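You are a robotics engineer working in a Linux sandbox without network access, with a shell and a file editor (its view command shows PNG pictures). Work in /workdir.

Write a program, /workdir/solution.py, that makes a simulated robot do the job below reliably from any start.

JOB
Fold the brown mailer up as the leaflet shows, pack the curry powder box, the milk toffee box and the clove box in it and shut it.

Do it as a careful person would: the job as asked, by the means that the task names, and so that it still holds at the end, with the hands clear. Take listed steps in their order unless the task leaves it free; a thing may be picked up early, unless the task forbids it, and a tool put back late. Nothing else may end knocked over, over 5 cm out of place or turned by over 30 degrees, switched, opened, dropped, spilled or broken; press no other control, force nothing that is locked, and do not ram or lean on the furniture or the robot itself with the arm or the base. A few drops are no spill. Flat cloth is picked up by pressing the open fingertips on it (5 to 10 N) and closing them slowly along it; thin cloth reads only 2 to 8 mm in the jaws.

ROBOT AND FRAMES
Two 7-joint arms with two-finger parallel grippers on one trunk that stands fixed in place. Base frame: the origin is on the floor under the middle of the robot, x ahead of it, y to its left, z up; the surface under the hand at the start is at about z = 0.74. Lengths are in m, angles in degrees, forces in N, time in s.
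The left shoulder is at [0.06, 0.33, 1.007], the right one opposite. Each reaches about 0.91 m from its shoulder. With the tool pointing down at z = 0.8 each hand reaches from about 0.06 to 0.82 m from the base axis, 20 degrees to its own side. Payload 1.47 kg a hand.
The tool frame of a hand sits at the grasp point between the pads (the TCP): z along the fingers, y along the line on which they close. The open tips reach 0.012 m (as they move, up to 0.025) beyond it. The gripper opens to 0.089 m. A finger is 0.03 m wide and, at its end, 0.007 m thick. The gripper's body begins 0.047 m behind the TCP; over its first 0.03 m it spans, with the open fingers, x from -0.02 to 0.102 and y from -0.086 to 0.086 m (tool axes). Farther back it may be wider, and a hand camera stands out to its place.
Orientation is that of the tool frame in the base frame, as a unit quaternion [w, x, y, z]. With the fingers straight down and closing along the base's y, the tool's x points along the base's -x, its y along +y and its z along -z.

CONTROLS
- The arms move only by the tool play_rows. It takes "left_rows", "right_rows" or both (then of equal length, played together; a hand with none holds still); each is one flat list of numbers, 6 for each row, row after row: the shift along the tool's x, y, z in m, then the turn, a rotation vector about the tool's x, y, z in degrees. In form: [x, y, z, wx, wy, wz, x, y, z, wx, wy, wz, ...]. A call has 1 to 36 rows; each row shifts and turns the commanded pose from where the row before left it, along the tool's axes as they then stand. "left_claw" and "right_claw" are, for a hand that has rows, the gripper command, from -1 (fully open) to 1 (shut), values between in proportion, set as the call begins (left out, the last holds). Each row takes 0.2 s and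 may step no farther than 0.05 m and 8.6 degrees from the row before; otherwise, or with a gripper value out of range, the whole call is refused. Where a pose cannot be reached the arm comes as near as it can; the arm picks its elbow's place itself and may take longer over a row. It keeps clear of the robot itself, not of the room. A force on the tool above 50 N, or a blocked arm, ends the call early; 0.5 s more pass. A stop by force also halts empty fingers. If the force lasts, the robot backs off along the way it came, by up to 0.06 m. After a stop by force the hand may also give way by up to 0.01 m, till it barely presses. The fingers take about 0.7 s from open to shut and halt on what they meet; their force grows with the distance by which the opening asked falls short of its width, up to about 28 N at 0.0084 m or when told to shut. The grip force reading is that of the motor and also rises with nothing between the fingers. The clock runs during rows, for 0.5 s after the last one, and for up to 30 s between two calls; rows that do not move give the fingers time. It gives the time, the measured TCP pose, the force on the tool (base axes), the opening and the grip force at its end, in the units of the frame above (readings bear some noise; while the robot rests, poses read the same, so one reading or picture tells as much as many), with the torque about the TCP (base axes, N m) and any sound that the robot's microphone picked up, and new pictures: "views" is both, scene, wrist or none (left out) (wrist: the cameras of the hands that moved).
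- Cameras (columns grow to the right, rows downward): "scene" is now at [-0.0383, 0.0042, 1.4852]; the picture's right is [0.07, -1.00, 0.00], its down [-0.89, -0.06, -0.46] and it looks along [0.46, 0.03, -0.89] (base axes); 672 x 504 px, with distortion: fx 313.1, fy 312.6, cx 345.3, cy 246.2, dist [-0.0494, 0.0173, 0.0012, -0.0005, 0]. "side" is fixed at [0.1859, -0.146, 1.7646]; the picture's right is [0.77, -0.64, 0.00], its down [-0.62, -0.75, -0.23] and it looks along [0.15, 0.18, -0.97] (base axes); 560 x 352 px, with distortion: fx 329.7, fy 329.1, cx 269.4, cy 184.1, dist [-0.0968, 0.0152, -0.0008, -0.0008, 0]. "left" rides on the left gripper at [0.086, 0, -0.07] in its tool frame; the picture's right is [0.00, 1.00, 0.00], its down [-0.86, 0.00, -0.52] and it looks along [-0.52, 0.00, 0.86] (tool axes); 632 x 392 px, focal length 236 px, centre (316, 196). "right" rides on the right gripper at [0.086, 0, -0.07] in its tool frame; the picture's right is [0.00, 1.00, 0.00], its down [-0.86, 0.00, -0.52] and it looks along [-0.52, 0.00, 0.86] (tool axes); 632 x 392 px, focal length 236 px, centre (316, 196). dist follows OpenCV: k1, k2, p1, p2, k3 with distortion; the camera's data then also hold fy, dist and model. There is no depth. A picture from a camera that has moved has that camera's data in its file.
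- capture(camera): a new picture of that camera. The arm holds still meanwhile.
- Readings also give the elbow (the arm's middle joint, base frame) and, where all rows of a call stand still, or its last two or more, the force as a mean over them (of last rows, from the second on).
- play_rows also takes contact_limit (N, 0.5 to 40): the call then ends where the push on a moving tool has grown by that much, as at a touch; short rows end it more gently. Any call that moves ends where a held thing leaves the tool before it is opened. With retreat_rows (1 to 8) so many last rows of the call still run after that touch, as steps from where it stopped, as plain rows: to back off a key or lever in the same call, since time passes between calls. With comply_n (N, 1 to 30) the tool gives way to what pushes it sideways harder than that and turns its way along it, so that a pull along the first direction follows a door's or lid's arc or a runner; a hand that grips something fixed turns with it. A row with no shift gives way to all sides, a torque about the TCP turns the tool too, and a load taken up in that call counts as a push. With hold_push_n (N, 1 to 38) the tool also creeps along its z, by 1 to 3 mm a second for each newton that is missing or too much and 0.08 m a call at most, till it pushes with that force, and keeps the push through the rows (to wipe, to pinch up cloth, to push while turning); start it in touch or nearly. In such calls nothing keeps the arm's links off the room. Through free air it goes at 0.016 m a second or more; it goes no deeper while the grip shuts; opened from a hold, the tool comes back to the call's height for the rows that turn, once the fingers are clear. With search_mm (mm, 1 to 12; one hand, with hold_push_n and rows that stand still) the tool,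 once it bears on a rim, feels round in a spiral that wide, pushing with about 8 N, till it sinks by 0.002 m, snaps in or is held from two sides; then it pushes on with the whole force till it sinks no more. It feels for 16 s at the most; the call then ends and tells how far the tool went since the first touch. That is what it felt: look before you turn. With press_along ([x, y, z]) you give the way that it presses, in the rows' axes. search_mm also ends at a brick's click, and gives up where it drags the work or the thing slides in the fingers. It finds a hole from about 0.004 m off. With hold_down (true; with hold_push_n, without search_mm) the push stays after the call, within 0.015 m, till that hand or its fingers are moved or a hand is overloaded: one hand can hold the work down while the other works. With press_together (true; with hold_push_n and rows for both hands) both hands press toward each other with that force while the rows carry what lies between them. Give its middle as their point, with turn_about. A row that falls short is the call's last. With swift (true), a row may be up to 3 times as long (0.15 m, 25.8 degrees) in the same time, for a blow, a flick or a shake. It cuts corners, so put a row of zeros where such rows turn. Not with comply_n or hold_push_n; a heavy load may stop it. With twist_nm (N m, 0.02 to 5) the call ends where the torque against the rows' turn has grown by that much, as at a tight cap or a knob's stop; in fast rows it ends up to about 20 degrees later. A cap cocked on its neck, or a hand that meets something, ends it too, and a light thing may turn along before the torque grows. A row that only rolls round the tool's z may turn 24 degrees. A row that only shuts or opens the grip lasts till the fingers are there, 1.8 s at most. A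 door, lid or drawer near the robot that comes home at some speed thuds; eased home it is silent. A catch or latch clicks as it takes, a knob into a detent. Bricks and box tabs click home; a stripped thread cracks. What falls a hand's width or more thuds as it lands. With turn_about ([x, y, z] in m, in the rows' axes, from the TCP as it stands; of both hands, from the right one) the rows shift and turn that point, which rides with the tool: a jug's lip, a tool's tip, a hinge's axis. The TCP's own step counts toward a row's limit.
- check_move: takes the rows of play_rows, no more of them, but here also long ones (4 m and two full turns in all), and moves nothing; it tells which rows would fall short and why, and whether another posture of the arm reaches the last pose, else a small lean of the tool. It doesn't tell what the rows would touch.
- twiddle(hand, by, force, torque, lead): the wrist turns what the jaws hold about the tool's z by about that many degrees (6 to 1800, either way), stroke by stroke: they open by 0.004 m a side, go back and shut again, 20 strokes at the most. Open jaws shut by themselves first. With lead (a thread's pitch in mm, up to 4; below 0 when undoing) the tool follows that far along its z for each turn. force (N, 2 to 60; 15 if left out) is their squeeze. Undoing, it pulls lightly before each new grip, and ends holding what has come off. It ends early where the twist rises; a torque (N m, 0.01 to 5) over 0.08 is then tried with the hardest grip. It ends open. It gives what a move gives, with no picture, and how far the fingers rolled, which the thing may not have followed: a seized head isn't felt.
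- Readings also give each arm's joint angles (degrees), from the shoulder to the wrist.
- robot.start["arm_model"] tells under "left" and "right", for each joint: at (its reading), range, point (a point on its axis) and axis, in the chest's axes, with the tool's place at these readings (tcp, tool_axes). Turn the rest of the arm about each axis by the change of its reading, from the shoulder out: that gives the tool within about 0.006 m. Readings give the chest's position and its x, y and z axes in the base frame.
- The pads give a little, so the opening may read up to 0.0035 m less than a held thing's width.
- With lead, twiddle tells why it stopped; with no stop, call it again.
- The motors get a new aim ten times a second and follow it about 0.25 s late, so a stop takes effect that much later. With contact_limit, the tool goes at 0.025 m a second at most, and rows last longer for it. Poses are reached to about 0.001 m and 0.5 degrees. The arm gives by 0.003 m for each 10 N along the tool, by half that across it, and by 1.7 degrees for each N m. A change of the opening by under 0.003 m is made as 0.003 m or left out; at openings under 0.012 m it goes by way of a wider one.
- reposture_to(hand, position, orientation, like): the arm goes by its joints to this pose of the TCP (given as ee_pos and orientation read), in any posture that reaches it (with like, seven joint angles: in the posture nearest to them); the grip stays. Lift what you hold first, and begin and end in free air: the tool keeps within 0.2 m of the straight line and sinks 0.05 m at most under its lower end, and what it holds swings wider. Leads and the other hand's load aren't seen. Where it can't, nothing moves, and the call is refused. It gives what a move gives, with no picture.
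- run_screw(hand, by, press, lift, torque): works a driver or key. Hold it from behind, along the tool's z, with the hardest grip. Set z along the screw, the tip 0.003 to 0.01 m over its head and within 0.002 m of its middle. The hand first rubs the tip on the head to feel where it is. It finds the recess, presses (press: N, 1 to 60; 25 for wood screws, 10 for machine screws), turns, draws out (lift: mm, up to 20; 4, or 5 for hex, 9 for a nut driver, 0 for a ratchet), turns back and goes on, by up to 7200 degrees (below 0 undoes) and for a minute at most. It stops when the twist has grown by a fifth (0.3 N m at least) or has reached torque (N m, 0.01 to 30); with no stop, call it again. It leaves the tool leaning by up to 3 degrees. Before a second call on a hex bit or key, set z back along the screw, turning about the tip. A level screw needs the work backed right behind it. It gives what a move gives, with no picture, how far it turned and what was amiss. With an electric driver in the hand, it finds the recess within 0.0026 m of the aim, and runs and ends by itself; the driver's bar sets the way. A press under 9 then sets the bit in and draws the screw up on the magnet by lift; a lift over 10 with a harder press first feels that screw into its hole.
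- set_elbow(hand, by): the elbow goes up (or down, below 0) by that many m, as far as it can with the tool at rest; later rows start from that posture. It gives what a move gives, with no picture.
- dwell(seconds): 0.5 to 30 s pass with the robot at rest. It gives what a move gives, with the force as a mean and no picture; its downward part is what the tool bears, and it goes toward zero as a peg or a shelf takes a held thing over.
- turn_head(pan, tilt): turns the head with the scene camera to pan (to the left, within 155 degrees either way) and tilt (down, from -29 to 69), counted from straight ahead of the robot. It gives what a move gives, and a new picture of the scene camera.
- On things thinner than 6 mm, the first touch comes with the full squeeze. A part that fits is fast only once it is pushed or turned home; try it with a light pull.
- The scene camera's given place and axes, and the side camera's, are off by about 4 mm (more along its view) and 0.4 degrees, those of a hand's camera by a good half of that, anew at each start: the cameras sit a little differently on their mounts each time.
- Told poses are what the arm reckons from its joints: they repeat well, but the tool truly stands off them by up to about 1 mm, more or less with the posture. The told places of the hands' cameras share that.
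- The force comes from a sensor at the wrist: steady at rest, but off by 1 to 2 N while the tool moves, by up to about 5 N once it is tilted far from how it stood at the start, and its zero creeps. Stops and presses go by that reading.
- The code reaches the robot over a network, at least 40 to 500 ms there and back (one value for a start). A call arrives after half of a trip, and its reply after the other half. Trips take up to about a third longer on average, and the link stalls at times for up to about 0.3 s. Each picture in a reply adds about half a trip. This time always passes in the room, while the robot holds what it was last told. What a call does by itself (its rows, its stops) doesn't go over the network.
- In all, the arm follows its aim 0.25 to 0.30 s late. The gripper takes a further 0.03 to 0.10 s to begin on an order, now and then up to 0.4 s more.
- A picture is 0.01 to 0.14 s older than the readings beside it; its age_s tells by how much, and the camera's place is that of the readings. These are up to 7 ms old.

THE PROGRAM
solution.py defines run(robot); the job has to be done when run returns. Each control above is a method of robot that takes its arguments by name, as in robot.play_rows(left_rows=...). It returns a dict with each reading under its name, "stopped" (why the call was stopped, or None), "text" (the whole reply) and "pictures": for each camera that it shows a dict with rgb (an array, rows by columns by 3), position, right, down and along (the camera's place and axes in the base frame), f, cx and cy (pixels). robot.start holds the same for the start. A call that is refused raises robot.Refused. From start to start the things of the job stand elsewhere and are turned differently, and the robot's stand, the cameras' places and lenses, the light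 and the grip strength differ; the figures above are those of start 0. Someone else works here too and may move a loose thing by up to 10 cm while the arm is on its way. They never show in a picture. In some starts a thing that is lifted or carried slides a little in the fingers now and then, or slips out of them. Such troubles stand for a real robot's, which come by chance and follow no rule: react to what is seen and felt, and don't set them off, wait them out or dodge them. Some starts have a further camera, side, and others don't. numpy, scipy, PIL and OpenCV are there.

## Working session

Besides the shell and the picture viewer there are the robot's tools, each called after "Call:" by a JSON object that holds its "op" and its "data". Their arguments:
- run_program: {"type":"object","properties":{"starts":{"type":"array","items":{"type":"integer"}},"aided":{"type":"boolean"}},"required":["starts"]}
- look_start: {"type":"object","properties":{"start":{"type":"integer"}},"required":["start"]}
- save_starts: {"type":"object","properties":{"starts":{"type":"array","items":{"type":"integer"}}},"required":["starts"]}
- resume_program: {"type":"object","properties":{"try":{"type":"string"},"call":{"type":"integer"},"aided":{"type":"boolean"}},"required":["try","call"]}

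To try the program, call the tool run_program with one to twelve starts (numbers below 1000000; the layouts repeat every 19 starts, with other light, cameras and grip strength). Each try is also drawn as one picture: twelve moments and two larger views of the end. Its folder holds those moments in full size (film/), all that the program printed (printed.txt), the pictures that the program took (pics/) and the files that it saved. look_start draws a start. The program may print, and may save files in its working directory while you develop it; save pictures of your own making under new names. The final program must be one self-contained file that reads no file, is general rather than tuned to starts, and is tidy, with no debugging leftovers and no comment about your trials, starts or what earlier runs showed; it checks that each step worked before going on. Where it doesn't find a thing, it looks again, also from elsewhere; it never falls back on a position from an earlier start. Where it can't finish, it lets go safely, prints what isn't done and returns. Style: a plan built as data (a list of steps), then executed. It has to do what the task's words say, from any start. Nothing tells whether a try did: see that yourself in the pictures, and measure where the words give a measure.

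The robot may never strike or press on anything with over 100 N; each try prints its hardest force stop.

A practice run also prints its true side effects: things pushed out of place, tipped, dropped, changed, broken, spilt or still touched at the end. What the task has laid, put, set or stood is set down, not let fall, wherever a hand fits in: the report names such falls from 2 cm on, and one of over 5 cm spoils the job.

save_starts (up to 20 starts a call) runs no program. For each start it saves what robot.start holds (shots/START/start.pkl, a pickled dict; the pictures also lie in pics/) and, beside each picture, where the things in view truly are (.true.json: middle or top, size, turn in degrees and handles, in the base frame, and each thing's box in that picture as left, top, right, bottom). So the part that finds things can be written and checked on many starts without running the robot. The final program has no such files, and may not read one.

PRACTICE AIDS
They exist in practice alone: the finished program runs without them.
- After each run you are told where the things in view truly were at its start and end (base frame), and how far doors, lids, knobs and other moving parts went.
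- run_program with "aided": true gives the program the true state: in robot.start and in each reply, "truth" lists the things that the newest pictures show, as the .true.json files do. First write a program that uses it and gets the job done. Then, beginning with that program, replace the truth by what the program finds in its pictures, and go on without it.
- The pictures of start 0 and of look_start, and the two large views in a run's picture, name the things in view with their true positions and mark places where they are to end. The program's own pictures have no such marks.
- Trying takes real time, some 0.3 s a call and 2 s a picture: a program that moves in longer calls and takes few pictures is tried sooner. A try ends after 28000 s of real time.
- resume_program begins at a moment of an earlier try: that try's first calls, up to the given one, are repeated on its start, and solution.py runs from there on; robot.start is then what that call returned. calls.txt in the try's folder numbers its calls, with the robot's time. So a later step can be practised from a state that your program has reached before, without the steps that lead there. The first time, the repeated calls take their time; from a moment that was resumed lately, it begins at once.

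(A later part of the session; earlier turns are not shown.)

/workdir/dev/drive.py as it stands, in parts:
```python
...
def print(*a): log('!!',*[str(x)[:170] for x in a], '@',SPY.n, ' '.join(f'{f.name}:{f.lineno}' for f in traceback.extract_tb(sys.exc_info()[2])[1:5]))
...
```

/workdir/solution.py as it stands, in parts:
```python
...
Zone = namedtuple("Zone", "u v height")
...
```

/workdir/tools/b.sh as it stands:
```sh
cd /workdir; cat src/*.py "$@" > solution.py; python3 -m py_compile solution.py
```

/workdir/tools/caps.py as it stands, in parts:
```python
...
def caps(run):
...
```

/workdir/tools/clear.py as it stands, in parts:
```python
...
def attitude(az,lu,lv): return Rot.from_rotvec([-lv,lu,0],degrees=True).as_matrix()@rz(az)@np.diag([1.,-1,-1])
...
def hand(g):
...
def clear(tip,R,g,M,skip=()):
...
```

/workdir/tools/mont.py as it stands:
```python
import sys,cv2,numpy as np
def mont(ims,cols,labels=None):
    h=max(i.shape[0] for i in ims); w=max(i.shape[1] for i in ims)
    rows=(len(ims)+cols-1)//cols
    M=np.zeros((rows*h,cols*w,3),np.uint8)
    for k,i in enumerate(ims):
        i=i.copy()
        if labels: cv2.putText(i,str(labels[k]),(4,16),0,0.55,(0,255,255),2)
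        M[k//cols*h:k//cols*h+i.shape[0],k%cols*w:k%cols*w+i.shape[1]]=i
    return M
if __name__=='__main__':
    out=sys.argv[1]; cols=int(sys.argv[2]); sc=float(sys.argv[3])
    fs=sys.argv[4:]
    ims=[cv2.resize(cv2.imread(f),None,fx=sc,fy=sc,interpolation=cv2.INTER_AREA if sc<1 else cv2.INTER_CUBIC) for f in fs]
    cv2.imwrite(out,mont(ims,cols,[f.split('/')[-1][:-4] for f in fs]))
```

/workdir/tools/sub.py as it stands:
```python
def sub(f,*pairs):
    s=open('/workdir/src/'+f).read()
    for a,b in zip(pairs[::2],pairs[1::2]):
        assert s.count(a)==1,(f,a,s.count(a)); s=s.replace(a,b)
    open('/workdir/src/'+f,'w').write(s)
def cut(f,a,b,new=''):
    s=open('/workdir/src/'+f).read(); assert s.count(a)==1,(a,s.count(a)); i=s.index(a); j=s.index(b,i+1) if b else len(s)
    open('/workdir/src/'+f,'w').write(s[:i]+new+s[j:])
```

```bash
cd /workdir && cat src/f_fold.py
```

```text
# ---------------------------------------------------------------- folding the tray

NEAR_EDGE = (-15, 0, 0)
CAMERA_EDGE = (15, 0, 0)
EAR_IN = 55
FINGER = np.array([(x, y * half, z) for x in (-15, 15) for y in (-1, 1) for half, z in ((6.5, 0), (12, -10))])


class Lever:
    """A hand at work on one wall: x points out from the floor's middle and y along the crease."""

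    def __init__(self, hand, frame, heading, turn, gap):
        self.hand, self.frame, self.turn, self.gap = hand, frame.turned(heading), turn, gap
        self.flip = np.array([cos(turn), cos(turn), 1])
        self.inward = -self.frame.axes[:, 0]

    def __call__(self, x, y, z, lean=(0, 0), spin=0, at=NEAR_EDGE):
        return Stance(self.hand, self.frame, self.turn + spin, lean, self.flip * at, self.gap)(x, y, z)

    def tip(self, at=NEAR_EDGE):
        return self.hand.tip(self.frame, self.flip * at)

    def force(self):
        return self.hand.force(self.frame)


def outer_face(hinge, along, angle):
    """The point (x, z) on the outside of a wall that stands at this angle."""
    return np.array([hinge + along * cos(angle) + 1.5 * sin(angle), 1.5 + along * sin(angle) - 1.5 * cos(angle)])


def pin(hand, stance, u, v, force):
    """Set the fingertips on the card and leave them pressing."""
    hand.go(stance(u, v, 40), step=25)
    hand.go(stance(u, v, 13), step=10)
    if not hand.go(stance(u, v, -4), step=3, touch=3):
        raise Snag("there is no card under the holding hand")
    hand.bear_down(force, rest=6)


def pry(lever, edge, y, force, lift, strides):
    """Walk two fingers in turn up the cut edge of flat card, pressing on it, until both are under it."""
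    hand, half = lever.hand, lever.gap / 2 + 3.5

    def corner(finger):
        return -15, finger * half, 0

    def on(finger, x, z, roll, spin):
        return lever(x, y - finger * half, z, (0, roll * finger), -spin * finger, corner(finger))

    hand.go(on(1, edge + 8, 32, 0, 4), gap=lever.gap, rest=1, step=25)
    hand.go(on(1, edge + 8, 6, 0, 4), step=5, guard=4)
    on_table = hand.go(on(1, edge + 8, -2.5, 0, 4), step=3, touch=2, exact=False)
    low = lever.tip(corner(1))[2] + 0.6 if on_table else 0.8
    hand.go(on(1, edge + 7, low, 0, 4))
    if not hand.go(on(1, edge - 8, low, 0, 4), step=2, touch=2):
        raise Snag("the card's edge was not felt")
    hand.push(force, lever.inward, rest=4)
    roll, finger = np.degrees(np.arcsin(lift / (lever.gap + 10))), 1
    for _ in range(strides):
        x = lever.tip(corner(finger))[0]
        hand.push(force, lever.inward, on(finger, x, low + lift, roll, 4), on(finger, x, low + lift, roll, 0),
                  on(-finger, x, low + 0.3, -roll, 4), step=1, turn=1.5)
        finger = -finger
    x = lever.tip(corner(finger))[0]
    hand.push(force, lever.inward, on(finger, x, low + 1, 0, 4), on(finger, x, low + 1, 0, 0), step=1.5, turn=2)


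def lift_edge(lever, y, length, force, angles):
    """Raise the edge that leans on the fingers through these angles about its crease, keeping a light push on it."""
    for before, angle in zip(angles, angles[1:]):
        x, z = lever.tip()[::2] + outer_face(0, length, angle) - outer_face(0, length, before)
        lever.hand.push(force, lever.inward, lever(x, y, z), step=1 + length / 120)


def raise_front_wall(job):
    holder, hand, y = job.left, job.right, 42
    job.look(hand)
    stance = Stance(holder, job.frame, 0, (8, 35))
    job.perch(holder)
    holder.go(stance(32, 120, 200, lean=(0, 0)), stance(32, 20, 100))
    job.arms.call("set_elbow", hand=holder.name, by=0.1)
    pin(holder, stance, 28, 20, 26)
    job.confirm(hand)
    lever = Lever(hand, job.frame, 180, 0, 40)
    hand.go(lever(125, 130, 130), lever(125, y, 60), gap=lever.gap)
    pry(lever, 117, y, 6, lift=6, strides=3)
    lift_edge(lever, y, 60.5, 5, (15, 30, 45, 58))

    def against(angle):
        x, z = outer_face(52, 52, angle)
        return lever(x, y, z)

    hand.go(lever(outer_face(52, 60.5, 70)[0], y, 46), *map(against, range(90, 151, 10)), step=5, rest=2)
    job.arms.dwell(6)
    hand.go(*map(against, range(140, 89, -10)), lever(85, y, 50), lever(90, y, 75), step=8)
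    job.perch(hand, lever(90, 140, 100))
    holder.rise(100)
    job.perch(holder)


def footprint(job):
    """The zones that the mailer itself takes up on the table."""
    zones = []
    for corners in job.mailer.corners().values():
        low, high = job.frame.from_base(corners).min(0), job.frame.from_base(corners).max(0)
        if low[2] < 20 and min(high[:2] - low[:2]) > 20:
            zones.append(Zone((low[0], high[0]), (low[1], high[1]), Table.HEIGHTS[0]))
    return zones


def make_room(job, needs):
    """Draw the mailer along by one of its walls if a piece of work needs it elsewhere."""
    for _ in range(3):
        job.update_boxes(job.look(job.right))
        goal = job.table.best_place(job.mailer.place, needs, footprint(job), job.boxes.values())
        if goal is None:
            return
        if job.mailer.state["left wall"] > 85:
            hand = job.left
            job.look(hand)
            grip = grip_side_wall(job, LEFT, -10, 24, -10)
        else:
            hand, grip = job.right, grip_front_wall(job)
        places = np.linspace(job.mailer.place, goal, 6)[1:]
        hand.go(*(grip(job.mailer.moved(place).frame) for place in places), step=10, turn=3, rest=2)
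        job.mailer = job.mailer.moved(goal)
        hand.release(32)
        hand.rise(110)
        job.look(hand)
        if np.linalg.norm((job.mailer.place - goal) * [1, 1, 2]) < 15:
            return


def grip_front_wall(job):
    """The right hand takes hold of the front wall. Gives the grip's pose for any frame."""
    hand = job.right

    def grip(frame, z=28):
        return Stance(hand, frame, 90, (0, -10))(-59, -40, z)

    hand.go(grip(job.frame, 160), grip(job.frame, 80), gap=34)
    hand.go(grip(job.frame), step=5, guard=4)
    grasp(hand, 1, 6)
    return grip


def grasp(hand, least, most, *poses):
    hand.go(*poses, gap=0, rest=5)
    if not least - 1 < hand.opening() < most:
        raise Snag(f"the {hand.name} fingers shut to {hand.opening():.0f} mm, not on what they should")


def raise_back_wall(job):
    """Lift the back wall by the far end of the lid, then crease it from behind."""
    holder, hand, y, hinge, length = job.right, job.left, -35, 55, 224.3
    job.look(holder)
    stance = Stance(holder, job.frame, -90, (0, -24), CAMERA_EDGE, gap=60)
    holder.go(stance(-10, -176, 200, lean=(0, 0)), stance(-10, -176, 130), gap=60)
    pin(holder, stance, -10, -176, 30)
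    job.perch(hand)
    job.confirm(hand)
    lever, angle = Lever(hand, job.frame, 0, -180, 40), job.mailer.state["back wall"]

    def under_edge(angle, away=0):
        return lever(hinge + length * cos(angle) + away, y, length * sin(angle) - np.interp(angle, [45, 90], [24, 14]))

    def behind(angle, along, spin=180):
        x, z = outer_face(hinge, along, angle)
        return lever(x + 15, y, z, spin=spin, at=(0, 0, 0))

    above = max(200, length * sin(angle) + 45)
    hand.go(lever(-20, 165, above), lever(hinge + length * cos(angle) + 20, y, above), gap=lever.gap)
    if angle < 10:
        pry(lever, 281, y, 3, lift=11, strides=3)
    else:
        hand.go(under_edge(angle, 20), step=10)
    if angle < 45:
        lift_edge(lever, y, length, 2, [max(angle, 7) - 0.5, *np.linspace(max(angle, 7), 45, 6)])
        angle = np.degrees(np.arccos(np.clip((lever.tip()[0] - hinge) / length, 0, 1)))
    hand.go(*map(under_edge, np.linspace(angle + 5, 85, 5)), step=6, rest=3)
    hand.go(*(behind(angle, 205, 0) for angle in (95, 105, 115)), step=12)
    hand.go(behind(120, 205), gap=0)
    hand.go(behind(122, 150), behind(120, 100), behind(120, 52), step=10)
    hand.go(behind(130, 52), behind(138, 52), step=4, rest=2)
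    hand.push(11, lever.frame.axes @ [-sin(140), 0, cos(140)], rest=36)
    clear = Stance(hand, job.frame, 0)
    hand.go(*(behind(angle, 52) for angle in (140, 125, 115)), clear(75, y, 50, lean=(5, 0)),
            clear(130, y, 55, lean=(5, 0)), step=10)
    job.perch(hand, clear(130, y, 265))
    holder.rise(130)
    job.perch(holder)


def fold_ear(job, side, end):
    """Push an ear of the back wall (end 1) or the front wall (end -1) well past square, so that it stays in."""
    hand, angles = job.hands[side], [30, 40, 60, 90, 110, 130]

    def against(angle, away=0):
        if end < 0:
            azimuth, lean = (-135, (0, 8)) if side == LEFT else (-45, (-10, -10))
        else:
            azimuth = side * np.interp(angle, angles, [5, 15, 20, 30, 30, 30])
            lean = (np.interp(angle, angles, [-26, -24, -22, -20, -22, -16]),
                    side * np.interp(angle, angles, [38, 35, 35, 35, 38, 42]))
        corners = FINGER @ attitude(azimuth, *lean).T
        along = np.array([-end * sin(angle), side * cos(angle), 0])
        normal = np.array([end * cos(angle), side * sin(angle), 0])
        corner = corners[np.argmin(corners @ normal)]
        out = np.interp(angle, [60, 80], [45, 41]) if end > 0 else 39
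        place = ([end * 57.5, side * 92.4, 7 - corners[:, 2].min()]
                 + along * (out - 0.7 * corner @ along) + normal * (1.5 + away - corner @ normal))
        return Stance(hand, job.frame, azimuth, lean)(*place)

    ready = against(-12, 6)
    outside = [ready + [*(job.frame.axes @ [0, side * out, up]), 0, 0, 0] for out, up in ((70, 130), (30, 25))]
    hand.go(np.array([*job.perch_pose(hand)[:3], ready[3], 0, 0]), outside[0], gap=0)
    hand.go(outside[1], step=25)
    hand.go(ready, step=8)
    hand.go(*map(against, (0, 15, 30, 45, 60, 75, 90, 105, 120, 130, 138)), step=6, rest=2)
    job.arms.dwell(5)
    hand.go(*map(against, (125, 110, 95, 80)), against(68, 4), step=8)
    hand.go(hand.shifted(job.frame, -25 * (end > 0), 60 * side, 80), step=20)


def fold_ears(job, side):
    holder, hand = job.hands[-side], job.hands[side]
    job.look(holder)
    azimuth, lean, u, v = (-180, (-5, 4), -30, 40) if holder.side == LEFT else (-90, (-5, -12), -4, -55)
    stance = Stance(holder, job.frame, azimuth, lean, CAMERA_EDGE)
    job.perch(hand)
    holder.go(stance(-40, 130 * holder.side, 200), stance(u, v, 90))
    pin(holder, stance, u, v, 25)
    job.confirm(hand)
    for end, name in ((1, "back"), (-1, "front")):
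        if job.mailer.state[f"{hand.name} {name} ear"] < EAR_IN:
            fold_ear(job, side, end)
    job.perch(hand)
    holder.rise(80)
    job.perch(holder)


def hold_front_wall(job):
    """The right hand holds the front wall upright and the floor down."""
    hand = job.right
    stance = Stance(hand, job.frame, -90, (0, -6), CAMERA_EDGE)
    hand.go(stance(-60, -55, max(hand.tip(job.frame)[2], 100)), stance(-60, -55, 80), gap=34)
    hand.go(stance(-60, -55, 40), stance(-56.5, -55, 8), step=10)
    grasp(hand, 1, 6, stance(-56.5, -55, 6))
    hand.bear_down(22, rest=12)


def grip_side_wall(job, side, u, z, lean):
    """The hand of this side takes hold of its finished wall. Gives the grip's pose for any frame."""
    hand = job.hands[side]

    def grip(frame, height=z):
        return Stance(hand, frame, -180 * side, (lean, 0))(u, side * 92.3, height)

    hand.go(grip(job.frame, 130) + [*job.frame.axes @ [-20, 0, 0], 0, 0, 0], grip(job.frame, 80), gap=30)
    hand.go(grip(job.frame), step=10, guard=8)
    grasp(hand, 7, 13)
    return grip


def let_go_of_wall(job, hand):
    hand.release(30)
    hand.rise(100)


def lining_face(angle, along, wall):
    """The point (v, z) on the outside of the lining, when it has turned this far down from upright."""
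    return np.array([95.8 - 7 * sin(wall) - along * sin(angle) + 1.5 * cos(angle),
                     62.4 + 7 * cos(wall) + along * cos(angle) + 1.5 * sin(angle)])


def astride(job, side):
    """Makes poses of a hand over its side wall, from the place (v, z) of its inner finger and the opening."""
    stance = Stance(job.hands[side], job.frame, -180 * side, (-8, 0))
    return lambda v, z, gap=0: stance(-2, side * (v + gap / 2), z, gap=gap)


def lift_side_wall(job, side):
    """Raise a side wall and turn its lining over the ears until it lies level."""
    hand, over = job.hands[side], astride(job, side)
    lever = Lever(hand, job.frame, 90 * side, -180 * side, 52)
    hand.go(lever(170, 0, 200), lever(232, 0, 130), gap=lever.gap)
    pry(lever, 224.5, 0, 3.5, lift=9, strides=3)
    hinge = lever.tip()[0] - 124.5
    for angles in ((12, 14, 16, 18), (24, 30), (40, 50, 60, 68)):
        hand.go(*(lever(hinge + 126 * cos(angle), 0, 127 * sin(angle), at=(-15, 0, -21),
                        lean=(np.interp(angle, [10, 18, 40, 68], [0, 35, 35, 0]), 0)) for angle in angles),
                step=6, turn=5, rest=2)
    x, _, z = lever.tip()
    hand.go(*(Stance(hand, job.frame, -side * (90 + spin), (-8 * spin / 90, 0))(
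        -2, side * (x + 15 * cos(spin) + 12 * sin(spin)), z) for spin in range(0, 91, 15)), gap=0, step=8)
    hand.go(over(135, 95), over(116, 92), step=6)
    hand.go(*(over(*lining_face(angle, 21, max(angle - 12, angle / 2)) + [6.5, 1]) for angle in (15, 35, 55, 75, 90)),
            step=4, rest=2)


def lock_side_wall(job, side):
    """Straddle the wall, bring its lining down inside, squeeze it in and press its tabs into the floor."""
    hand, over, clicks = job.hands[side], astride(job, side), job.arms.clicks
    hand.go(over(70, 72), over(60, 76), step=4, rest=2)
    for gap in (14, 25, 36, 47, 56):
        hand.go(over(60 - 0.08 * gap, 76, gap), gap=gap, step=8)
    idle, out = hand.force(job.frame), 0

    def leaning():
        """How much farther out the wall stands, by its push on the outer finger."""
        return np.clip(0.4 * (side * (hand.force(job.frame) - idle)[1] - 1), 0, 3)

    hand.go(over(53, 66, 56), over(50, 57, 56), step=4, rest=2)
    for angle, along in ((115, 43), (130, 45), (143, 49), (153, 52), (160, 52)):
        v, z = lining_face(angle, along, 88) + [0, 1]
        hand.go(over(v + out, z, 99.5 - v), gap=99.5 - v, step=4, rest=2)
        out += leaning()
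    for gap in (23, 17, 11, 0, 0, 0, 0):
        z += np.clip(0.4 * (hand.force(job.frame)[2] + 1), 0, 3)
        hand.go(over(98 + out - max(gap, 10), z, max(gap, 10)), gap=gap, step=2, rest=3)
        out += leaning()
        if hand.opening() < 10.2:
            break
    hand.release(24)
    hand.go(over(80.3 + out, 85, 24), step=10, exact=False)
    hand.go(over(91.5 + out, 80), gap=0, rest=3)
    hand.go(over(91.5 + out, 58), step=3, touch=3)
    hand.push(24 if job.arms.clicks < clicks + 2 else 12, [0, 0, -1], rest=12)
    hand.rise(70)


def fold_left_wall(job):
    """The first side wall closes only while the front wall and the back wall are held upright."""
    holder, hand = job.right, job.left
    job.look(holder)
    job.perch(hand)
    holder.go(Stance(holder, job.frame, -90)(-40, -130, 200))
    hold_front_wall(job)
    job.confirm(hand)
    lift_side_wall(job, LEFT)
    let_go_of_wall(job, holder)
    behind = Stance(holder, job.frame, -90, (0, -22))
    round_lid = [behind(-60, -70, 130), behind(-30, -160, 200), behind(165, -160, 200), behind(165, -55, 200)]
    holder.go(*round_lid, gap=0)
    holder.go(behind(47, -55, 200), step=10, rest=2)
    hand.go(astride(job, LEFT)(74, 64), step=2, rest=2)
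    holder.go(behind(110, -55, 200), step=15)
    holder.go(*reversed(round_lid))
    hold_front_wall(job)
    lock_side_wall(job, LEFT)
    job.perch(hand)
    let_go_of_wall(job, holder)
    job.perch(holder)


def fold_right_wall(job):
    holder, hand = job.left, job.right
    job.look(holder)
    grip_side_wall(job, LEFT, -4, 11, -10)
    holder.bear_down(20, rest=12)
    job.perch(hand)
    job.confirm(hand)
    lift_side_wall(job, RIGHT)
    hand.go(astride(job, RIGHT)(74, 64), step=2, rest=2)
    lock_side_wall(job, RIGHT)
    job.perch(hand)
    let_go_of_wall(job, holder)
    job.perch(holder)
```

```bash
cd /workdir && cat src/g_shut.py src/h_check.py src/i_plan.py
```

```text
# ---------------------------------------------------------------- packing and shutting

# Balls (x, y, z, radius) in tool axes, from between the tips, that fill the half-open hand above its fingers.
HAND_BALLS = np.array([(0, -56, -64, 22), (0, 56, -64, 22), (0, -36, -90, 34), (0, 36, -90, 34), (-44, 0, -126, 24),
                       (86, 0, -96, 30), (45, 0, -105, 20), (0, 0, -140, 50), (0, 0, -200, 45)])
# How a box is taken: the hand's azimuth, its offset along the box toward the camera's side, and the opening.
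Grasp = namedtuple("Grasp", "azimuth offset gap")
BOX_LEAN = 16


def box_size(box):
    return np.array([*(2 * np.max(box.panels["box"].outline, 0)), box.thickness])


def over_box(job, box, hold, z):
    return Stance(job.right, Frame(*box.frame.origin, hold.azimuth), 0, (BOX_LEAN, 0),
                  gap=box_size(box)[1])(hold.offset, 0, z)


def choose_grasp(job, name):
    """The grasp that keeps the fingers clear of the other boxes and the hand clear of the mailer."""
    box, card = job.boxes[name], job.mailer.rim_points(slice(None), 0)

    def cost(hold):
        pose = over_box(job, box, hold, 9)
        axes = attitude(*pose[3:])
        tips = pose[:3] + finger_reach(hold.gap) * axes[:, 2]
        balls = tips + HAND_BALLS[:, :3] @ axes.T
        fingers = tips + [(x, side * (hold.gap / 2 + y), 0) for x in range(-18, 19, 6) for y in (0, 11)
                          for side in (-1, 1)] @ axes.T
        rooms = [np.min(np.linalg.norm(card[:, None] - balls, axis=2) - HAND_BALLS[:, 3]) - 8]
        rooms += [np.max(abs(other.frame.from_base(fingers)[:, :2]) - box_size(other)[:2] / 2, 1).min()
                  for other in job.boxes.values() if other is not box]
        return (np.sum(np.maximum(7 - np.array(rooms), 0) ** 2) + 0.3 * abs(hold.offset)
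                + (box_size(box)[1] - hold.gap) + abs(hold.azimuth - 120) / 30)

    azimuths = wrapped(box.frame.yaw, 180) + np.array([-180, 0, 180])
    return min((Grasp(azimuth, offset, box_size(box)[1] + slack) for azimuth in azimuths if -90 < azimuth < 200
                for offset in range(-18, 25, 6) for slack in (20, 14, 9)), key=cost)


def pick_up(job, name):
    """Come down over a box, looking at it on the way, and shut the fingers on it."""
    hand = job.right
    job.seek_box(name)
    hold = choose_grasp(job, name)
    hand.go(Stance(hand, job.frame, hold.azimuth - job.frame.yaw)(-20, -250, 200), exact=False)
    for _ in range(4):
        box = job.boxes[name]
        hand.go(over_box(job, box, hold, 160), gap=88.9)
        job.update_boxes(job.view(hand))
        hand.go(over_box(job, job.boxes[name], hold, 60), gap=hold.gap)
        box, seen = job.boxes[name], find_box(name, job.view(hand), job.mailer, box.frame.origin, 150)
        if seen is None:
            job.perch(hand, over_box(job, box, hold, 200))
            job.seek_box(name)
        else:
            job.boxes[name] = seen
        planned, hold = hold, choose_grasp(job, name)
        if seen and np.linalg.norm(seen.place[:2] - box.place[:2]) < 12 and abs(planned.azimuth - hold.azimuth) < 20:
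            break
    else:
        raise Snag(f"the {name} does not stay in sight")
    box = job.boxes[name]
    hand.go(over_box(job, box, hold, 36), gap=hold.gap, step=15, rest=1)
    hand.go(over_box(job, box, hold, 9), step=5, guard=4)
    grasp(hand, box_size(box)[1] - 4, box_size(box)[1] + 3)
    return box, hold


def pack(job, name, v):
    """Set a box into the tray lengthwise from front to back, and push it aside to v."""
    hand, inner = job.right, np.clip(v, -36, 36)
    job.perch(job.left)
    box, hold = pick_up(job, name)
    length, width, _ = box_size(box)
    middle = np.clip(hold.offset, length / 2 - 40, 48 - length / 2)

    def put(across, z, azimuth=180, u=middle - hold.offset):
        return Stance(hand, job.frame, azimuth, about_z(azimuth)[:2, 0] * BOX_LEAN, gap=width)(u, across, z)

    def set_down():
        hand.go(hand.shifted(job.frame, 0, 0, 5 - hand.tip(job.frame)[2]), step=3, touch=2, carrying=True, exact=False)
        hand.release(width + 6)

    del job.boxes[name]
    taken, beside = hold.azimuth - job.frame.yaw, job.frame.from_base(box.frame.origin)
    way = [over_box(job, box, hold, 40), put(min(beside[1], -250), 40, taken, beside[0]),
           put(-250 - 65 * (taken < 150), 40, taken, -20), put(-250 - 65 * (taken < 150), 40, u=-20), put(-200, 84)]
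    hand.go(way[0], step=15, carrying=True)
    hand.go(*way[1:], step=25, carrying=True)
    try:
        job.locate(job.left)
        hand.go(put(-200, 84), put(inner, 84), step=25, carrying=True)
        hand.go(put(inner, 20), step=5, guard=4, carrying=True)
    except Snag:
        if hand.opening() > width - 6:
            hand.go(hand.shifted(job.frame, 0, 0, 90 - hand.tip(job.frame)[2]), *reversed(way), step=20, carrying=True)
            set_down()
        raise
    set_down()
    hand.go(put(inner, 50), step=15)
    if v != inner:
        behind = np.sign(v) * (width / 2 + 13)
        hand.go(put(inner - 1.2 * behind, 45), gap=0, rest=2)
        hand.go(put(inner - 1.2 * behind, 13), step=5, guard=4)
        hand.go(put(v - behind, 13), step=4)
        hand.go(put(v - 1.2 * behind, 13), put(0, 50), step=15)
    job.perch(hand, put(0, 130))


def fold_wing(job, side):
    """Fold a wing of the lid in, while the other hand steadies the lid by its flap."""
    holder, hand = job.hands[-side], job.hands[side]
    job.look(holder)
    job.perch(hand)
    clamp = Stance(holder, job.frame, -90)
    holder.go(clamp(-20, 150 * holder.side, 260), clamp(52, 35 * holder.side, 260), gap=50)
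    holder.go(clamp(52, 35 * holder.side, 195), step=10)
    grasp(holder, 1, 6, clamp(56, 35 * holder.side, 195))
    holder.bear_down(5, rest=6)
    job.confirm(hand)
    stance = Stance(hand, job.frame, -180 * side, (0, 55 * side))
    corners = FINGER @ attitude(-180 * side, 0, 55 * side).T

    def against(angle, away=0):
        along, normal = np.array([-sin(angle), side * cos(angle), 0]), np.array([cos(angle), side * sin(angle), 0])
        corner = np.array([np.interp(angle, [60, 120], [-15, 15]), -4 * side, 0])
        out = np.interp(angle, [0, 60, 90, 105], [30, 36, 40, 38])
        return stance(*[56, 84.4 * side, 128] + along * (out - corner @ along)
                      + normal * (1.5 + away - (corners @ normal).min()))

    hand.go(stance(0, 200 * side, 190, lean=(0, 30 * side)), stance(85, 180 * side, 160))
    hand.go(against(0, 12), step=10)
    hand.go(*map(against, (0, 15, 30, 45, 60, 75, 90, 105, 120, 135, 146)), step=6, rest=2)
    job.arms.dwell(5)
    hand.go(*map(against, (135, 120, 105, 90)), against(75, 8), step=8)
    job.perch(hand, hand.shifted(job.frame, -10, 60 * side, 40))
    holder.release(40)
    holder.rise(65)
    job.perch(holder)


def lid_point(lid, along, out):
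    """The point (u, z) that lies out from the lid's middle plane, when it has turned this far from upright."""
    return np.array([57 - along * sin(lid) + out * cos(lid), 62.4 + along * cos(lid) + out * sin(lid)])


def flap_point(lid, flap, along, out):
    return lid_point(lid, 109.6, 0) + lid_point(lid + flap, along, out) - lid_point(0, 0, 0)


def fold_flap(job):
    """Kink the flap at its crease, then press it well past square."""
    holder, hand = job.right, job.left
    job.look(holder)
    job.perch(hand)
    grip_side_wall(job, RIGHT, -30, 24, -14)
    holder.bear_down(15, rest=10)
    job.confirm(hand)

    def clamp(angle, along):
        u, z = flap_point(0, angle, along, 0)
        return Stance(hand, job.frame, -90, (-angle, 0))(u, 45, z)

    def press(angle, along=54, above=0):
        u, z = flap_point(2, angle, along, 1.5)
        return Stance(hand, job.frame, -180, (0, 10), (0 if along == 54 else -15, 6.5, 0))(u, 35, z + above)

    hand.go(Stance(hand, job.frame, -90)(-20, 150, 270), clamp(0, 100), gap=50)
    hand.go(clamp(0, 22.5), step=10)
    grasp(hand, 1, 6)
    hand.go(*(clamp(angle, 22.5) for angle in (10, 20, 30, 40, 50)), turn=5, rest=3)
    job.arms.dwell(3)
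    hand.go(clamp(40, 22.5), clamp(27, 22.5), turn=5)
    hand.go(gap=30, rest=3)
    hand.resync()
    hand.go(clamp(27, 90), step=15)
    hand.go(press(25, above=50), gap=0)
    hand.go(press(25, above=3), step=15)
    hand.go(*map(press, (35, 50, 60, 70, 80, 90)), press(100, 40), press(110, 40), step=5, rest=2)
    job.arms.dwell(4)
    hand.go(press(95, 40), press(80), press(65), press(60, above=50), step=8)
    job.perch(hand)
    let_go_of_wall(job, holder)
    job.perch(holder)


def shut_lid(job):
    """The right hand turns the lid down while the left keeps the flap bent, so that it goes inside the front wall."""
    left, right = job.left, job.right
    job.look(right)
    job.look(left)
    on_lid = Stance(right, job.frame, 0, (12, -20), (-15, 6.5, 0))
    on_flap = Stance(left, job.frame, -180, (-8, 20), (-15, 6.5, 0))

    def lid(angle, along=60, away=0):
        u, z = lid_point(angle, along, away - 1.5)
        return on_lid(u, 0, z)

    def flap(lid_angle, angle, away=0):
        u, z = flap_point(lid_angle, angle, 37, 1.5 + away)
        return on_flap(u, 0, z)

    start, bent = job.mailer.state["lid"] + 2, job.mailer.state["flap"]
    right.go(on_lid(0, -170, 240, lean=(0, 0)), on_lid(110, -60, 240), gap=0)
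    right.go(lid(start, 110, 25), lid(start, 60, 25), step=20)
    right.go(lid(start, 60, 6), step=8)
    left.go(on_flap(-40, 150, 230, lean=(0, 0)), flap(start, bent, 30), gap=0, step=25)
    left.go(flap(start, bent, 8), step=8)
    left.go(*(flap(start, angle) for angle in np.linspace(bent, 94, 4)), step=5, rest=2)
    for angles in np.array_split(np.linspace(start, 68, 13)[1:], 4):
        job.arms.play({left: [flap(angle, np.interp(angle, [25, 54, 62, 68], [95, 112, 112, 108])) for angle in angles],
                       right: [lid(angle, away=np.interp(angle, [25, 50], [4, 0])) for angle in angles]}, step=5, rest=2)
    left.go(flap(68, 100), flap(68, 100, 14), step=5, rest=2)
    job.perch(left, on_flap(-85, 10, 130), on_flap(-40, 130, 200, lean=(0, 10)))
    right.go(lid(72), lid(78, 62), lid(84, 70), lid(88, 80), step=4, rest=2)
    right.push(12, [0, 0, -1], rest=15)
    job.arms.dwell(5)
    right.go(right.shifted(job.frame, 0, 0, 14), step=2, rest=2)
    right.rise(120)
    job.perch(right)


# ---------------------------------------------------------------- checks

def survey_made(job):
    return job.table is not None


def angles_from(name, usual):
    return [{name: angle} for angle in (usual, *range(0, 96, 5))]


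def wall_stands(job, name, usual, least):
    job.note({name: usual})
    job.gauge([job.look(job.right, doubtful=[name])], angles_from(name, usual))
    return job.mailer.state[name] >= least


def ears_in(job, side):
    hand = job.hands[side]
    ears = [f"{hand.name} {end} ear" for end in ("back", "front")]
    job.note(dict.fromkeys(ears, 80))
    job.gauge([job.look(hand, doubtful=ears)], angles_from("back wall", job.mailer.state["back wall"]))
    hand.go(Stance(hand, job.frame, -90 * side)(0, 156 * side, 150), gap=88.9, rest=1)
    view = job.view(hand)
    job.perch(hand)
    for ear in ears:
        job.gauge([view], angles_from(ear, 80))
    return all(job.mailer.state[ear] >= EAR_IN for ear in ears)


def side_wall_locked(job, side):
    """A side wall stays upright only when its tabs are in the floor."""
    hand = job.hands[side]
    parts = [f"{hand.name} {part}" for part in ("wall", "ridge", "lining")]
    choices = [(90, 90, 90)] + [(wall, *curl) for wall in range(0, 76, 5) for curl in ((0, 0), (40, 15), (50, 55))]
    job.note(dict.fromkeys(parts, 90))
    job.gauge([job.look(hand, doubtful=parts)], [dict(zip(parts, angles)) for angles in choices])
    if job.mailer.state[parts[0]] < 90:
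        return False
    job.note({f"{hand.name} back ear": 90, f"{hand.name} front ear": 90, "front wall": 89, "back wall": 89})
    return True


def box_inside(job, name):
    hand = job.right
    job.look(hand)
    hand.go(Stance(hand, job.frame, 180)(0, -150, 200), Stance(hand, job.frame, 180, (-16, 0))(5, 0, 170), gap=88.9)
    view = job.view(hand)
    job.perch(hand)
    spots = job.frame.to_base([(u, v, 20) for u in range(-54, 55, 2) for v in range(-86, 87, 2)])
    area = 4 * sample(box_colour(name, view, job.mailer).astype(np.float32), view.project(spots)).sum()
    if area > 500:
        job.packed.append(name)
    return name in job.packed


def lid_part_folded(job, name, usual, least):
    job.note({name: usual})
    views = [job.look(hand, HIGH, doubtful=[name]) for hand in job.hands.values()]
    job.gauge(views, angles_from(name, usual))
    return job.mailer.state[name] >= least


def lid_shut(job):
    views = [job.look(hand, HIGH, doubtful=["lid"]) for hand in job.hands.values()]
    ajar = [{"lid": lid, "flap": flap} for lid in range(0, 84, 4) for flap in (60, 75)]
    job.gauge(views, [dict.fromkeys(job.mailer.family(["lid"]), 90)] + ajar)
    return job.mailer.state["lid"] == 90
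# ---------------------------------------------------------------- the plan

def on_right(zones):
    return [Zone(zone.u, (-zone.v[1], -zone.v[0]), zone.height) for zone in zones]


EAR_ZONES = [Zone((-110, 110), (92, 205), 3), Zone((-130, 125), (92, 245), 35), Zone((-170, 155), (92, 272), 65),
             Zone((-110, 150), (250, 298), 100)]
WALL_ZONES = [Zone((-42, 42), (220, 265), 3), Zone((-82, 82), (200, 280), 35), Zone((-60, 60), (220, 345), 65),
              Zone((-50, 50), (345, 382), 100)]
WING_ZONES = [Zone((-90, 125), (96, 260), 100), Zone((0, 145), (260, 355), 150)]
LEFT_GRIP = [(-10, 92, 250)]
BACK_WALL_ROOM = Needs(75, [Zone((281, 320), (-75, 5), 3), Zone((250, 335), (-115, 45), 35),
                            Zone((281, 365), (-100, 30), 100), Zone((-75, 55), (-250, -224), 35)], [(-20, 150, 170)])
EAR_ROOM = Needs(90, EAR_ZONES + on_right(EAR_ZONES), [(-87, 125, 202), (-87, 155, 195)])
LEFT_WALL_ROOM = Needs(90, WALL_ZONES + [Zone((120, 225), (-200, -20), 150)], LEFT_GRIP + [(0, 160, 235)])
RIGHT_WALL_ROOM = Needs(90, on_right(WALL_ZONES), LEFT_GRIP)
PACKING_ROOM = Needs(90, [Zone((-100, 150), (-170, -92), 3)], LEFT_GRIP)
LID_ROOM = Needs(90, WING_ZONES + on_right(WING_ZONES) + [Zone((57, 230), (-100, 20), 150)], LEFT_GRIP + [(-65, 0, 235)])

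# The room that a step needs is made first; `act` and `check` are a function with its arguments after the job.
Step = namedtuple("Step", "name room act check")
PLAN = [
    Step("find the blank and the boxes", None, (survey,), (survey_made,)),
    Step("raise the front wall", None, (raise_front_wall,), (wall_stands, "front wall", 84, 65)),
    Step("raise the back wall", BACK_WALL_ROOM, (raise_back_wall,), (wall_stands, "back wall", 78, 65)),
    Step("fold the right ears in", EAR_ROOM, (fold_ears, RIGHT), (ears_in, RIGHT)),
    Step("fold the left ears in", EAR_ROOM, (fold_ears, LEFT), (ears_in, LEFT)),
    Step("fold and lock the left wall", LEFT_WALL_ROOM, (fold_left_wall,), (side_wall_locked, LEFT)),
    Step("fold and lock the right wall", RIGHT_WALL_ROOM, (fold_right_wall,), (side_wall_locked, RIGHT)),
    *(Step(f"pack the {name}", PACKING_ROOM, (pack, name, v), (box_inside, name))
      for name, v in zip(BOXES, (54, -54, 0))),
    Step("fold the left wing in", LID_ROOM, (fold_wing, LEFT), (lid_part_folded, "left wing", 85, 75)),
    Step("fold the right wing in", LID_ROOM, (fold_wing, RIGHT), (lid_part_folded, "right wing", 85, 75)),
    Step("fold the flap", LID_ROOM, (fold_flap,), (lid_part_folded, "flap", 64, 50)),
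    Step("shut the lid", LID_ROOM, (shut_lid,), (lid_shut,)),
]
TRIES = 3


def attempt(job, what, function, *arguments):
    """Gives what the function gives; after a snag it frees the hands and gives None."""
    troubles = (Snag, job.robot.Refused)
    try:
        return function(job, *arguments)
    except troubles as trouble:
        print(f"{what}: {trouble}")
    for _ in range(TRIES):
        try:
            return job.let_go()
        except troubles as trouble:
            print(f"letting go: {trouble}")


def carry_out(job, step):
    for _ in range(TRIES):
        if step.room:
            attempt(job, f"making room to {step.name}", make_room, step.room)
        attempt(job, step.name, *step.act)
        if attempt(job, f"checking after: {step.name}", *step.check):
            return True
    return False


def run(robot):
    job = Job(robot)
    for index, step in enumerate(PLAN):
        if not carry_out(job, step):
            print("Not done:", "; ".join(later.name for later in PLAN[index:]))
            return
    print("The mailer is folded, packed and shut.")
```

```bash
cd /workdir && sh tools/b.sh dev/hook.py dev/drive.py && timeout 500 python3 tools/smoke.py 2>&1 | tail -5; tail -5 /tmp/smoke/log.txt | cut -c1-200; timeout 300 python3 tools/swept.py 2>&1 | tail -3
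```

```text
    rep=getattr(s.r,name)(**k); s.n+=1
        ~~~~~~~^^^^^^^^^^
AttributeError: 'Mock' object has no attribute 'turn_head'
```

```bash
cd /workdir && cat tools/smoke.py; cat /tmp/smoke/log.txt | tail -20 | cut -c1-200
```

```text
"""Runs the built solution.py (with hooks) against a kinematic stand-in that replays pictures: catches slips in the hooks."""
import sys,os,pickle,glob,numpy as np; sys.path.insert(0,'/workdir/tools'); os.chdir('/workdir')
G={}; exec(open('tools/caps.py').read(),G)
C=G['caps']('049_start9'); S=pickle.load(open('shots/9/start.pkl','rb'))
from scipy.spatial.transform import Rotation
class Mock:
    class Refused(Exception): pass
    def __init__(s): s.start=dict(S); s.r=dict(S); s.k={c:[x['p'] for x in C if x['cam']==c] for c in('left','right','scene')}; s.n=0
    def play_rows(s,**k):
        r=s.r=dict(s.r,pictures={}); r['stopped']=None; s.n+=1
        if s.n>60: raise RuntimeError('enough')
        for h in('left','right'):
            if h+'_rows' not in k: continue
            rows=np.reshape(k[h+'_rows'],(-1,6)); p=np.array(r[h+'_ee_pos']); R=Rotation.from_quat(np.roll(r[h+'_orientation'],-1))
            for q in rows:
                if k.get('contact_limit',9)<=3 and p[2]<0.7685: break
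                p=p+R.apply(q[:3]); R=R*Rotation.from_rotvec(q[3:],degrees=True)
            r[h+'_ee_pos']=p; r[h+'_orientation']=np.roll(R.as_quat(),1)
            if h+'_claw' in k: r[h+'_finger_gap']=np.interp(k[h+'_claw'],[-1,0,.6,1],[88.9,44.5,17.5,0])/1000
        if k.get('contact_limit',9)<=3: r['stopped']='as much as'
        return r
    def dwell(s,**k): return s.r
    set_elbow=dwell
    def capture(s,camera): return dict(pictures={camera:s.k[camera].pop(0) if s.k[camera] else S['pictures'][camera]},truth=list(C[0]['truth'].values()))
src=open('solution.py').read(); os.makedirs('/tmp/smoke',exist_ok=True); os.chdir('/tmp/smoke')
N={}; exec(compile(src,'solution.py','exec'),N); N['run'](Mock())
75 perch r[-20. -150. 270.] F[0. 0. 0.]  
   >> 76 r [291.3 176.2   3.5] err [-45.6  13.2  11.4] sup 0.45 [0.2 0.5 0.1] 
   >> 77 r [384.4 168.2   0.5] err [47.5  5.3  8.5] sup 0.37 [0.3 0.5 0.1] 
78 stand_aside l[-1.4 270. 320. ] F[0. 0. 0.] r[1.4 -270. 320. ] F[0. 0. 0.]  
== FAILED ^^^^^^^^^^^^^^^^^^^^^
  File "solution.py", line 799, in look
    self.search(self.frame.origin, 220, self.frame.yaw + np.arange(-60, 61, 5))
    ~~~~~~~~~~~^^^^^^^^^^^^^^^^^^^^^^^^^^^^^^^^^^^^^^^^^^^^^^^^^^^^^^^^^^^^^^^^
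  File "solution.py", line 759, in search
    for view in self.head_views():
                ~~~~~~~~~~~~~~~^^
  File "solution.py", line 718, in head_views
    yield View(self.robot.turn_head(pan=pan, tilt=tilt)["pictures"]["scene"], self.head, WORK_AREA)
               ~~~~~~~~~~~~~~~~~~~~^^^^^^^^^^^^^^^^^^^^
  File "solution.py", line 1632, in call
    rep=getattr(s.r,name)(**k); s.n+=1
        ~~~~~~~^^^^^^^^^^
AttributeError: 'Mock' object has no attribute 'turn_head'
```

View /workdir/pics/a.png

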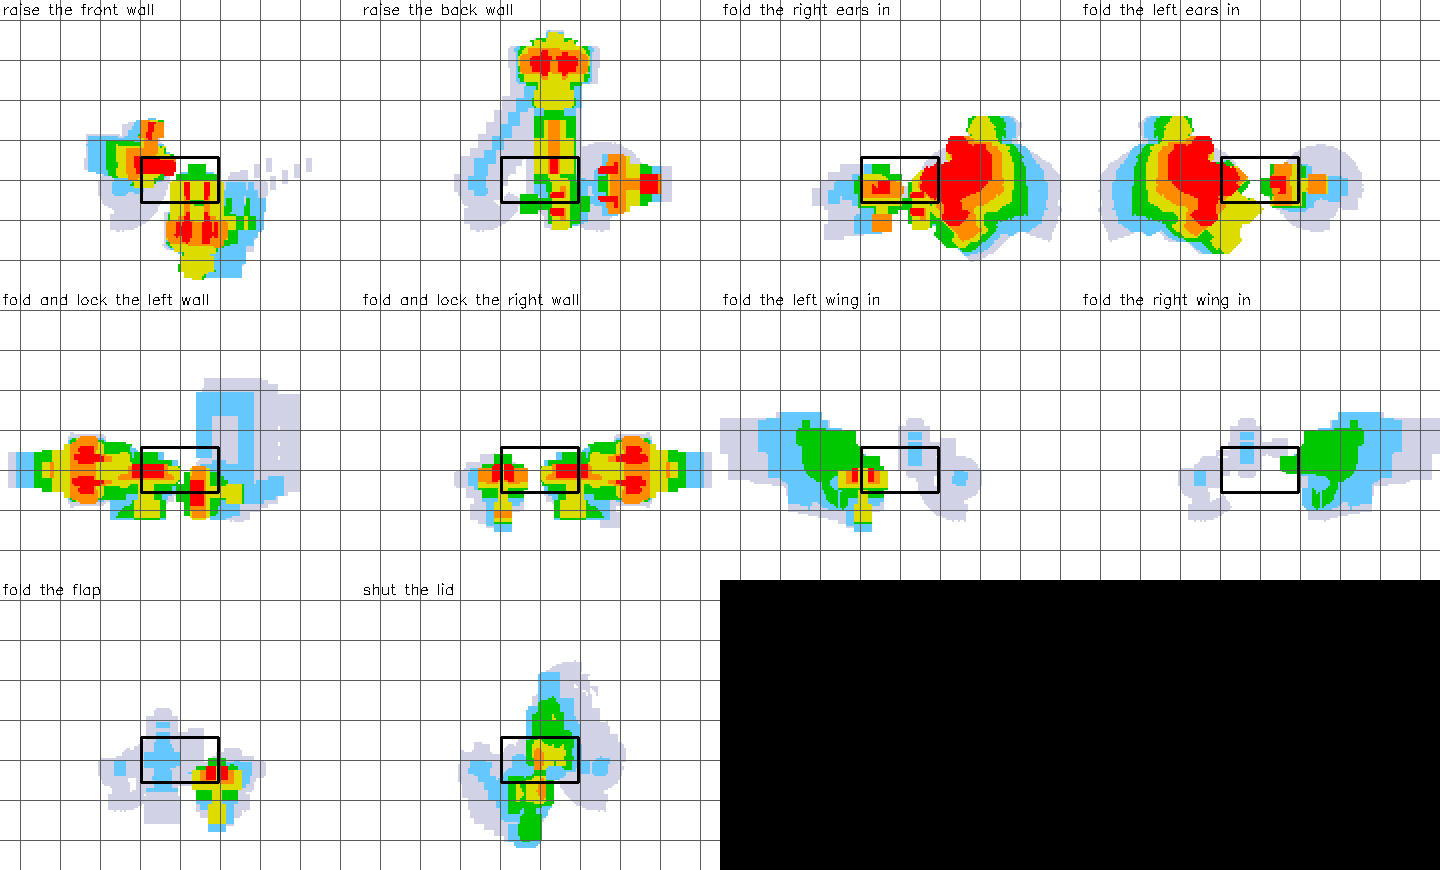

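```bash
cd /workdir && cat tools/swept.py | head -50; grep -n "ball\|BALL\|cam" tools/rig.py | head -20
```

```text
exec(open('tools/caps.py').read())
import clear
R=pickle.load(open('/tmp/rows.pkl','rb')); ims=[]
def cloud(g):
    P=[]
    for n,x0,x1,y0,y1,h0,h1 in clear.hand(g):
        P+=[(x,y,-h) for x in np.linspace(x0,x1,int((x1-x0)/4)+2) for y in np.linspace(y0,y1,int((y1-y0)/4)+2) for h in np.linspace(h0,h1,int((h1-h0)/6)+2) if x in(x0,x1) or y in(y0,y1) or h==h0]
    return np.array(P)
C={}
for st in (1,2,3,4,5,6,10,11,12,13):
    Z=np.full((160,180),999.)
    for s,fn,ln,h,P,g,state in R:
        if s!=st or fn in('make_room','grip_front_wall'): continue
        fr=Frame(state['x'],state['y'],state['z'],state['yaw']); g=round(g/10)*10; c=C.setdefault(g,None); c=C[g]=cloud(g) if c is None else c
        for p in P:
            q=fr.from_base(p[:3]+(c+[0,0,finger_reach(g)])@attitude(*p[3:]).T)
            i=np.clip(((450-q[:,0])/5).astype(int),0,159); j=np.clip(((450-q[:,1])/5).astype(int),0,179); np.minimum.at(Z,(i,j),q[:,2])
    col=np.array([(0,0,255),(0,140,255),(0,220,220),(0,200,0),(255,200,100),(230,210,210),(255,255,255)],np.uint8)
    im=cv2.resize(col[np.digitize(Z,[40,70,105,155,220,300])],None,fx=2,fy=2,interpolation=0)
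    for u in range(-300,401,100): cv2.line(im,(0,int((450-u)*.4)),(360,int((450-u)*.4)),(90,90,90),1)
    for v in range(-400,401,100): cv2.line(im,(int((450-v)*.4),0),(int((450-v)*.4),320),(90,90,90),1)
    cv2.rectangle(im,(int((450-96)*.4),int((450-56)*.4)),(int((450+96)*.4),int((450+56)*.4)),(0,0,0),2)
    cv2.putText(im,PLAN[st].name,(2,14),0,.5,(0,0,0),1); ims.append(im[:290])
cv2.imwrite('pics/a.png',np.vstack([np.hstack((ims+[ims[0]*0]*2)[i:i+4]) for i in(0,4,8)]))
```

```bash
cd /workdir && sed -n 1,30p tools/clear.py; cat >/tmp/z.py <<'E'
exec(open('tools/caps.py').read())
import clear
for lean in (-24,-20,-16,-12):
    A=attitude(-90,0,lean); out=[]
    for n,x0,x1,y0,y1,h0,h1 in clear.hand(60):
        P=np.array([(x-15,y,-h) for x in(x0,x1) for y in(y0,y1) for h in(h0,h1)])@A.T+[-10,-176,3]
        i=P[:,2].argmin(); out.append(f'{n}: z{P[i,2]:.0f} v{P[i,1]:.0f}')
    print(lean,out)
E
python3 /tmp/z.py
```

```text
import numpy as np,cv2
from scipy.spatial.transform import Rotation as Rot
def rz(a): return Rot.from_euler('z',a,degrees=True).as_matrix()
def attitude(az,lu,lv): return Rot.from_rotvec([-lv,lu,0],degrees=True).as_matrix()@rz(az)@np.diag([1.,-1,-1])
def reach(g): return 25.6-55+np.sqrt(55**2-(g/2-9)**2)
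def sd(a): return np.sin(np.radians(a))
def cd(a): return np.cos(np.radians(a))
def hand(g):
    "boxes (name,x0,x1,y0,y1,h0,h1), h up from the tips"
    r=reach(g); B=[]
    for s in(-1,1):
        for n,x,a,b,h0,h1 in(('tip',15,0,6.5,0,10),('fing',15,0,12,10,44),('l1',15,0,25,44,55),('l2',15,0,49-g*.08,55,r+50)):
            y=sorted((s*(g/2+a),s*(g/2+b))); B.append((n,-x,x,*y,h0,h1))
    B+=[('body',-20,20,-50-g*.3,50+g*.3,r+47,r+80),('body2',-37,37,-50,50,r+80,r+150),('dark',-60,-37,-18,18,r+82,r+120),
        ('cam',68,104,-21,21,r+50,r+90),('brk',20,70,-12,12,r+62,r+100),('wrist',-42,42,-42,42,r+150,r+290)]
    return B
def poly(P,st=3):
    P=np.array(P,np.float32); lo,hi=P.min(0),P.max(0)
    G=[(x,y) for x in np.arange(lo[0],hi[0],st) for y in np.arange(lo[1],hi[1],st) if cv2.pointPolygonTest(P,(float(x),float(y)),False)>=0]
    for a,b in zip(P,np.roll(P,1,0)): G+=list(np.linspace(a,b,int(np.linalg.norm(a-b)/2)+2))
    return np.array(G)
WING=poly([(2,0),(5,10),(10,20),(18,30),(30,40),(50,50),(84,50),(102,0)]); EAR=poly([(2,0),(2,50),(43,50),(56,27),(58,0)])
def mailer(B=85,F=85,Lid=0,T=0,W=(0,0),BE=(0,0),FE=(0,0),sides=(0,0)):
    o={}
    def panel(O,A,Bv,P): return O+P[:,:1]*A+P[:,1:]*Bv
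    V=np.array([0,1.,0]); dirn=lambda t,e=1:np.array([e*cd(t),0,sd(t)])
    R=lambda a,w:poly([(0,-w),(a,-w),(a,w),(0,w)])
    Ob=np.array([56.5,0,1.5]); Of=np.array([-56.5,0,1.5]); Ol=Ob+60.9*dirn(B); Ot=Ol+109.6*dirn(B+Lid)
    o['B']=panel(Ob,dirn(B),V,R(60.9,92)); o['F']=panel(Of,dirn(F,-1),V,R(60.5,92))
    o['Lid']=panel(Ol,dirn(B+Lid),V,R(109.6,84)); o['T']=panel(Ot,dirn(B+Lid+T),V,poly([(0,-78),(40,-78),(50,-72),(54,-60),(54,60),(50,72),(40,78),(0,78)]))
-24 ['tip: z3 v-176', 'fing: z12 v-180', 'l1: z43 v-194', 'l2: z53 v-198', 'tip: z3 v-176', 'fing: z12 v-180', 'l1: z43 v-194', 'l2: z53 v-198', 'body: z63 v-208', 'body2: z87 v-237', 'dark: z119 v-171', 'cam: z32 v-286', 'brk: z57 v-260', 'wrist: z149 v-270']
-20 ['tip: z3 v-176', 'fing: z12 v-179', 'l1: z44 v-191', 'l2: z55 v-195', 'tip: z3 v-176', 'fing: z12 v-179', 'l1: z44 v-191', 'l2: z55 v-195', 'body: z66 v-204', 'body2: z91 v-231', 'dark: z118 v-163', 'cam: z40 v-284', 'brk: z63 v-256', 'wrist: z155 v-260']
-16 ['tip: z3 v-176', 'fing: z13 v-179', 'l1: z45 v-188', 'l2: z56 v-191', 'tip: z3 v-176', 'fing: z13 v-179', 'l1: z45 v-188', 'l2: z56 v-191', 'body: z67 v-200', 'body2: z94 v-225', 'dark: z117 v-155', 'cam: z47 v-281', 'brk: z68 v-252', 'wrist: z160 v-249']
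-12 ['tip: z3 v-176', 'fing: z13 v-178', 'l1: z46 v-185', 'l2: z57 v-187', 'tip: z3 v-176', 'fing: z13 v-178', 'l1: z46 v-185', 'l2: z57 v-187', 'body: z69 v-195', 'body2: z98 v-219', 'dark: z115 v-147', 'cam: z54 v-278', 'brk: z73 v-247', 'wrist: z165 v-238']
```

```bash
cd /workdir && python3 - <<'E'
exec(open('tools/sub.py').read())
sub('i_plan.py','''Zone((281, 365), (-100, 30), 100), Zone((-75, 55), (-250, -224), 35)], [(-20, 150, 170)])''','''Zone((281, 365), (-100, 30), 100), Zone((-75, 55), (-250, -224), 35),
                            Zone((-32, 12), (-300, -250), 35)], [(-20, 150, 170)])''')
E
sh tools/b.sh dev/hook.py dev/drive.py; grep -n "(-300, -250)" solution.py
```

```text
1547:                            Zone((-32, 12), (-300, -250), 35)], [(-20, 150, 170)])
```

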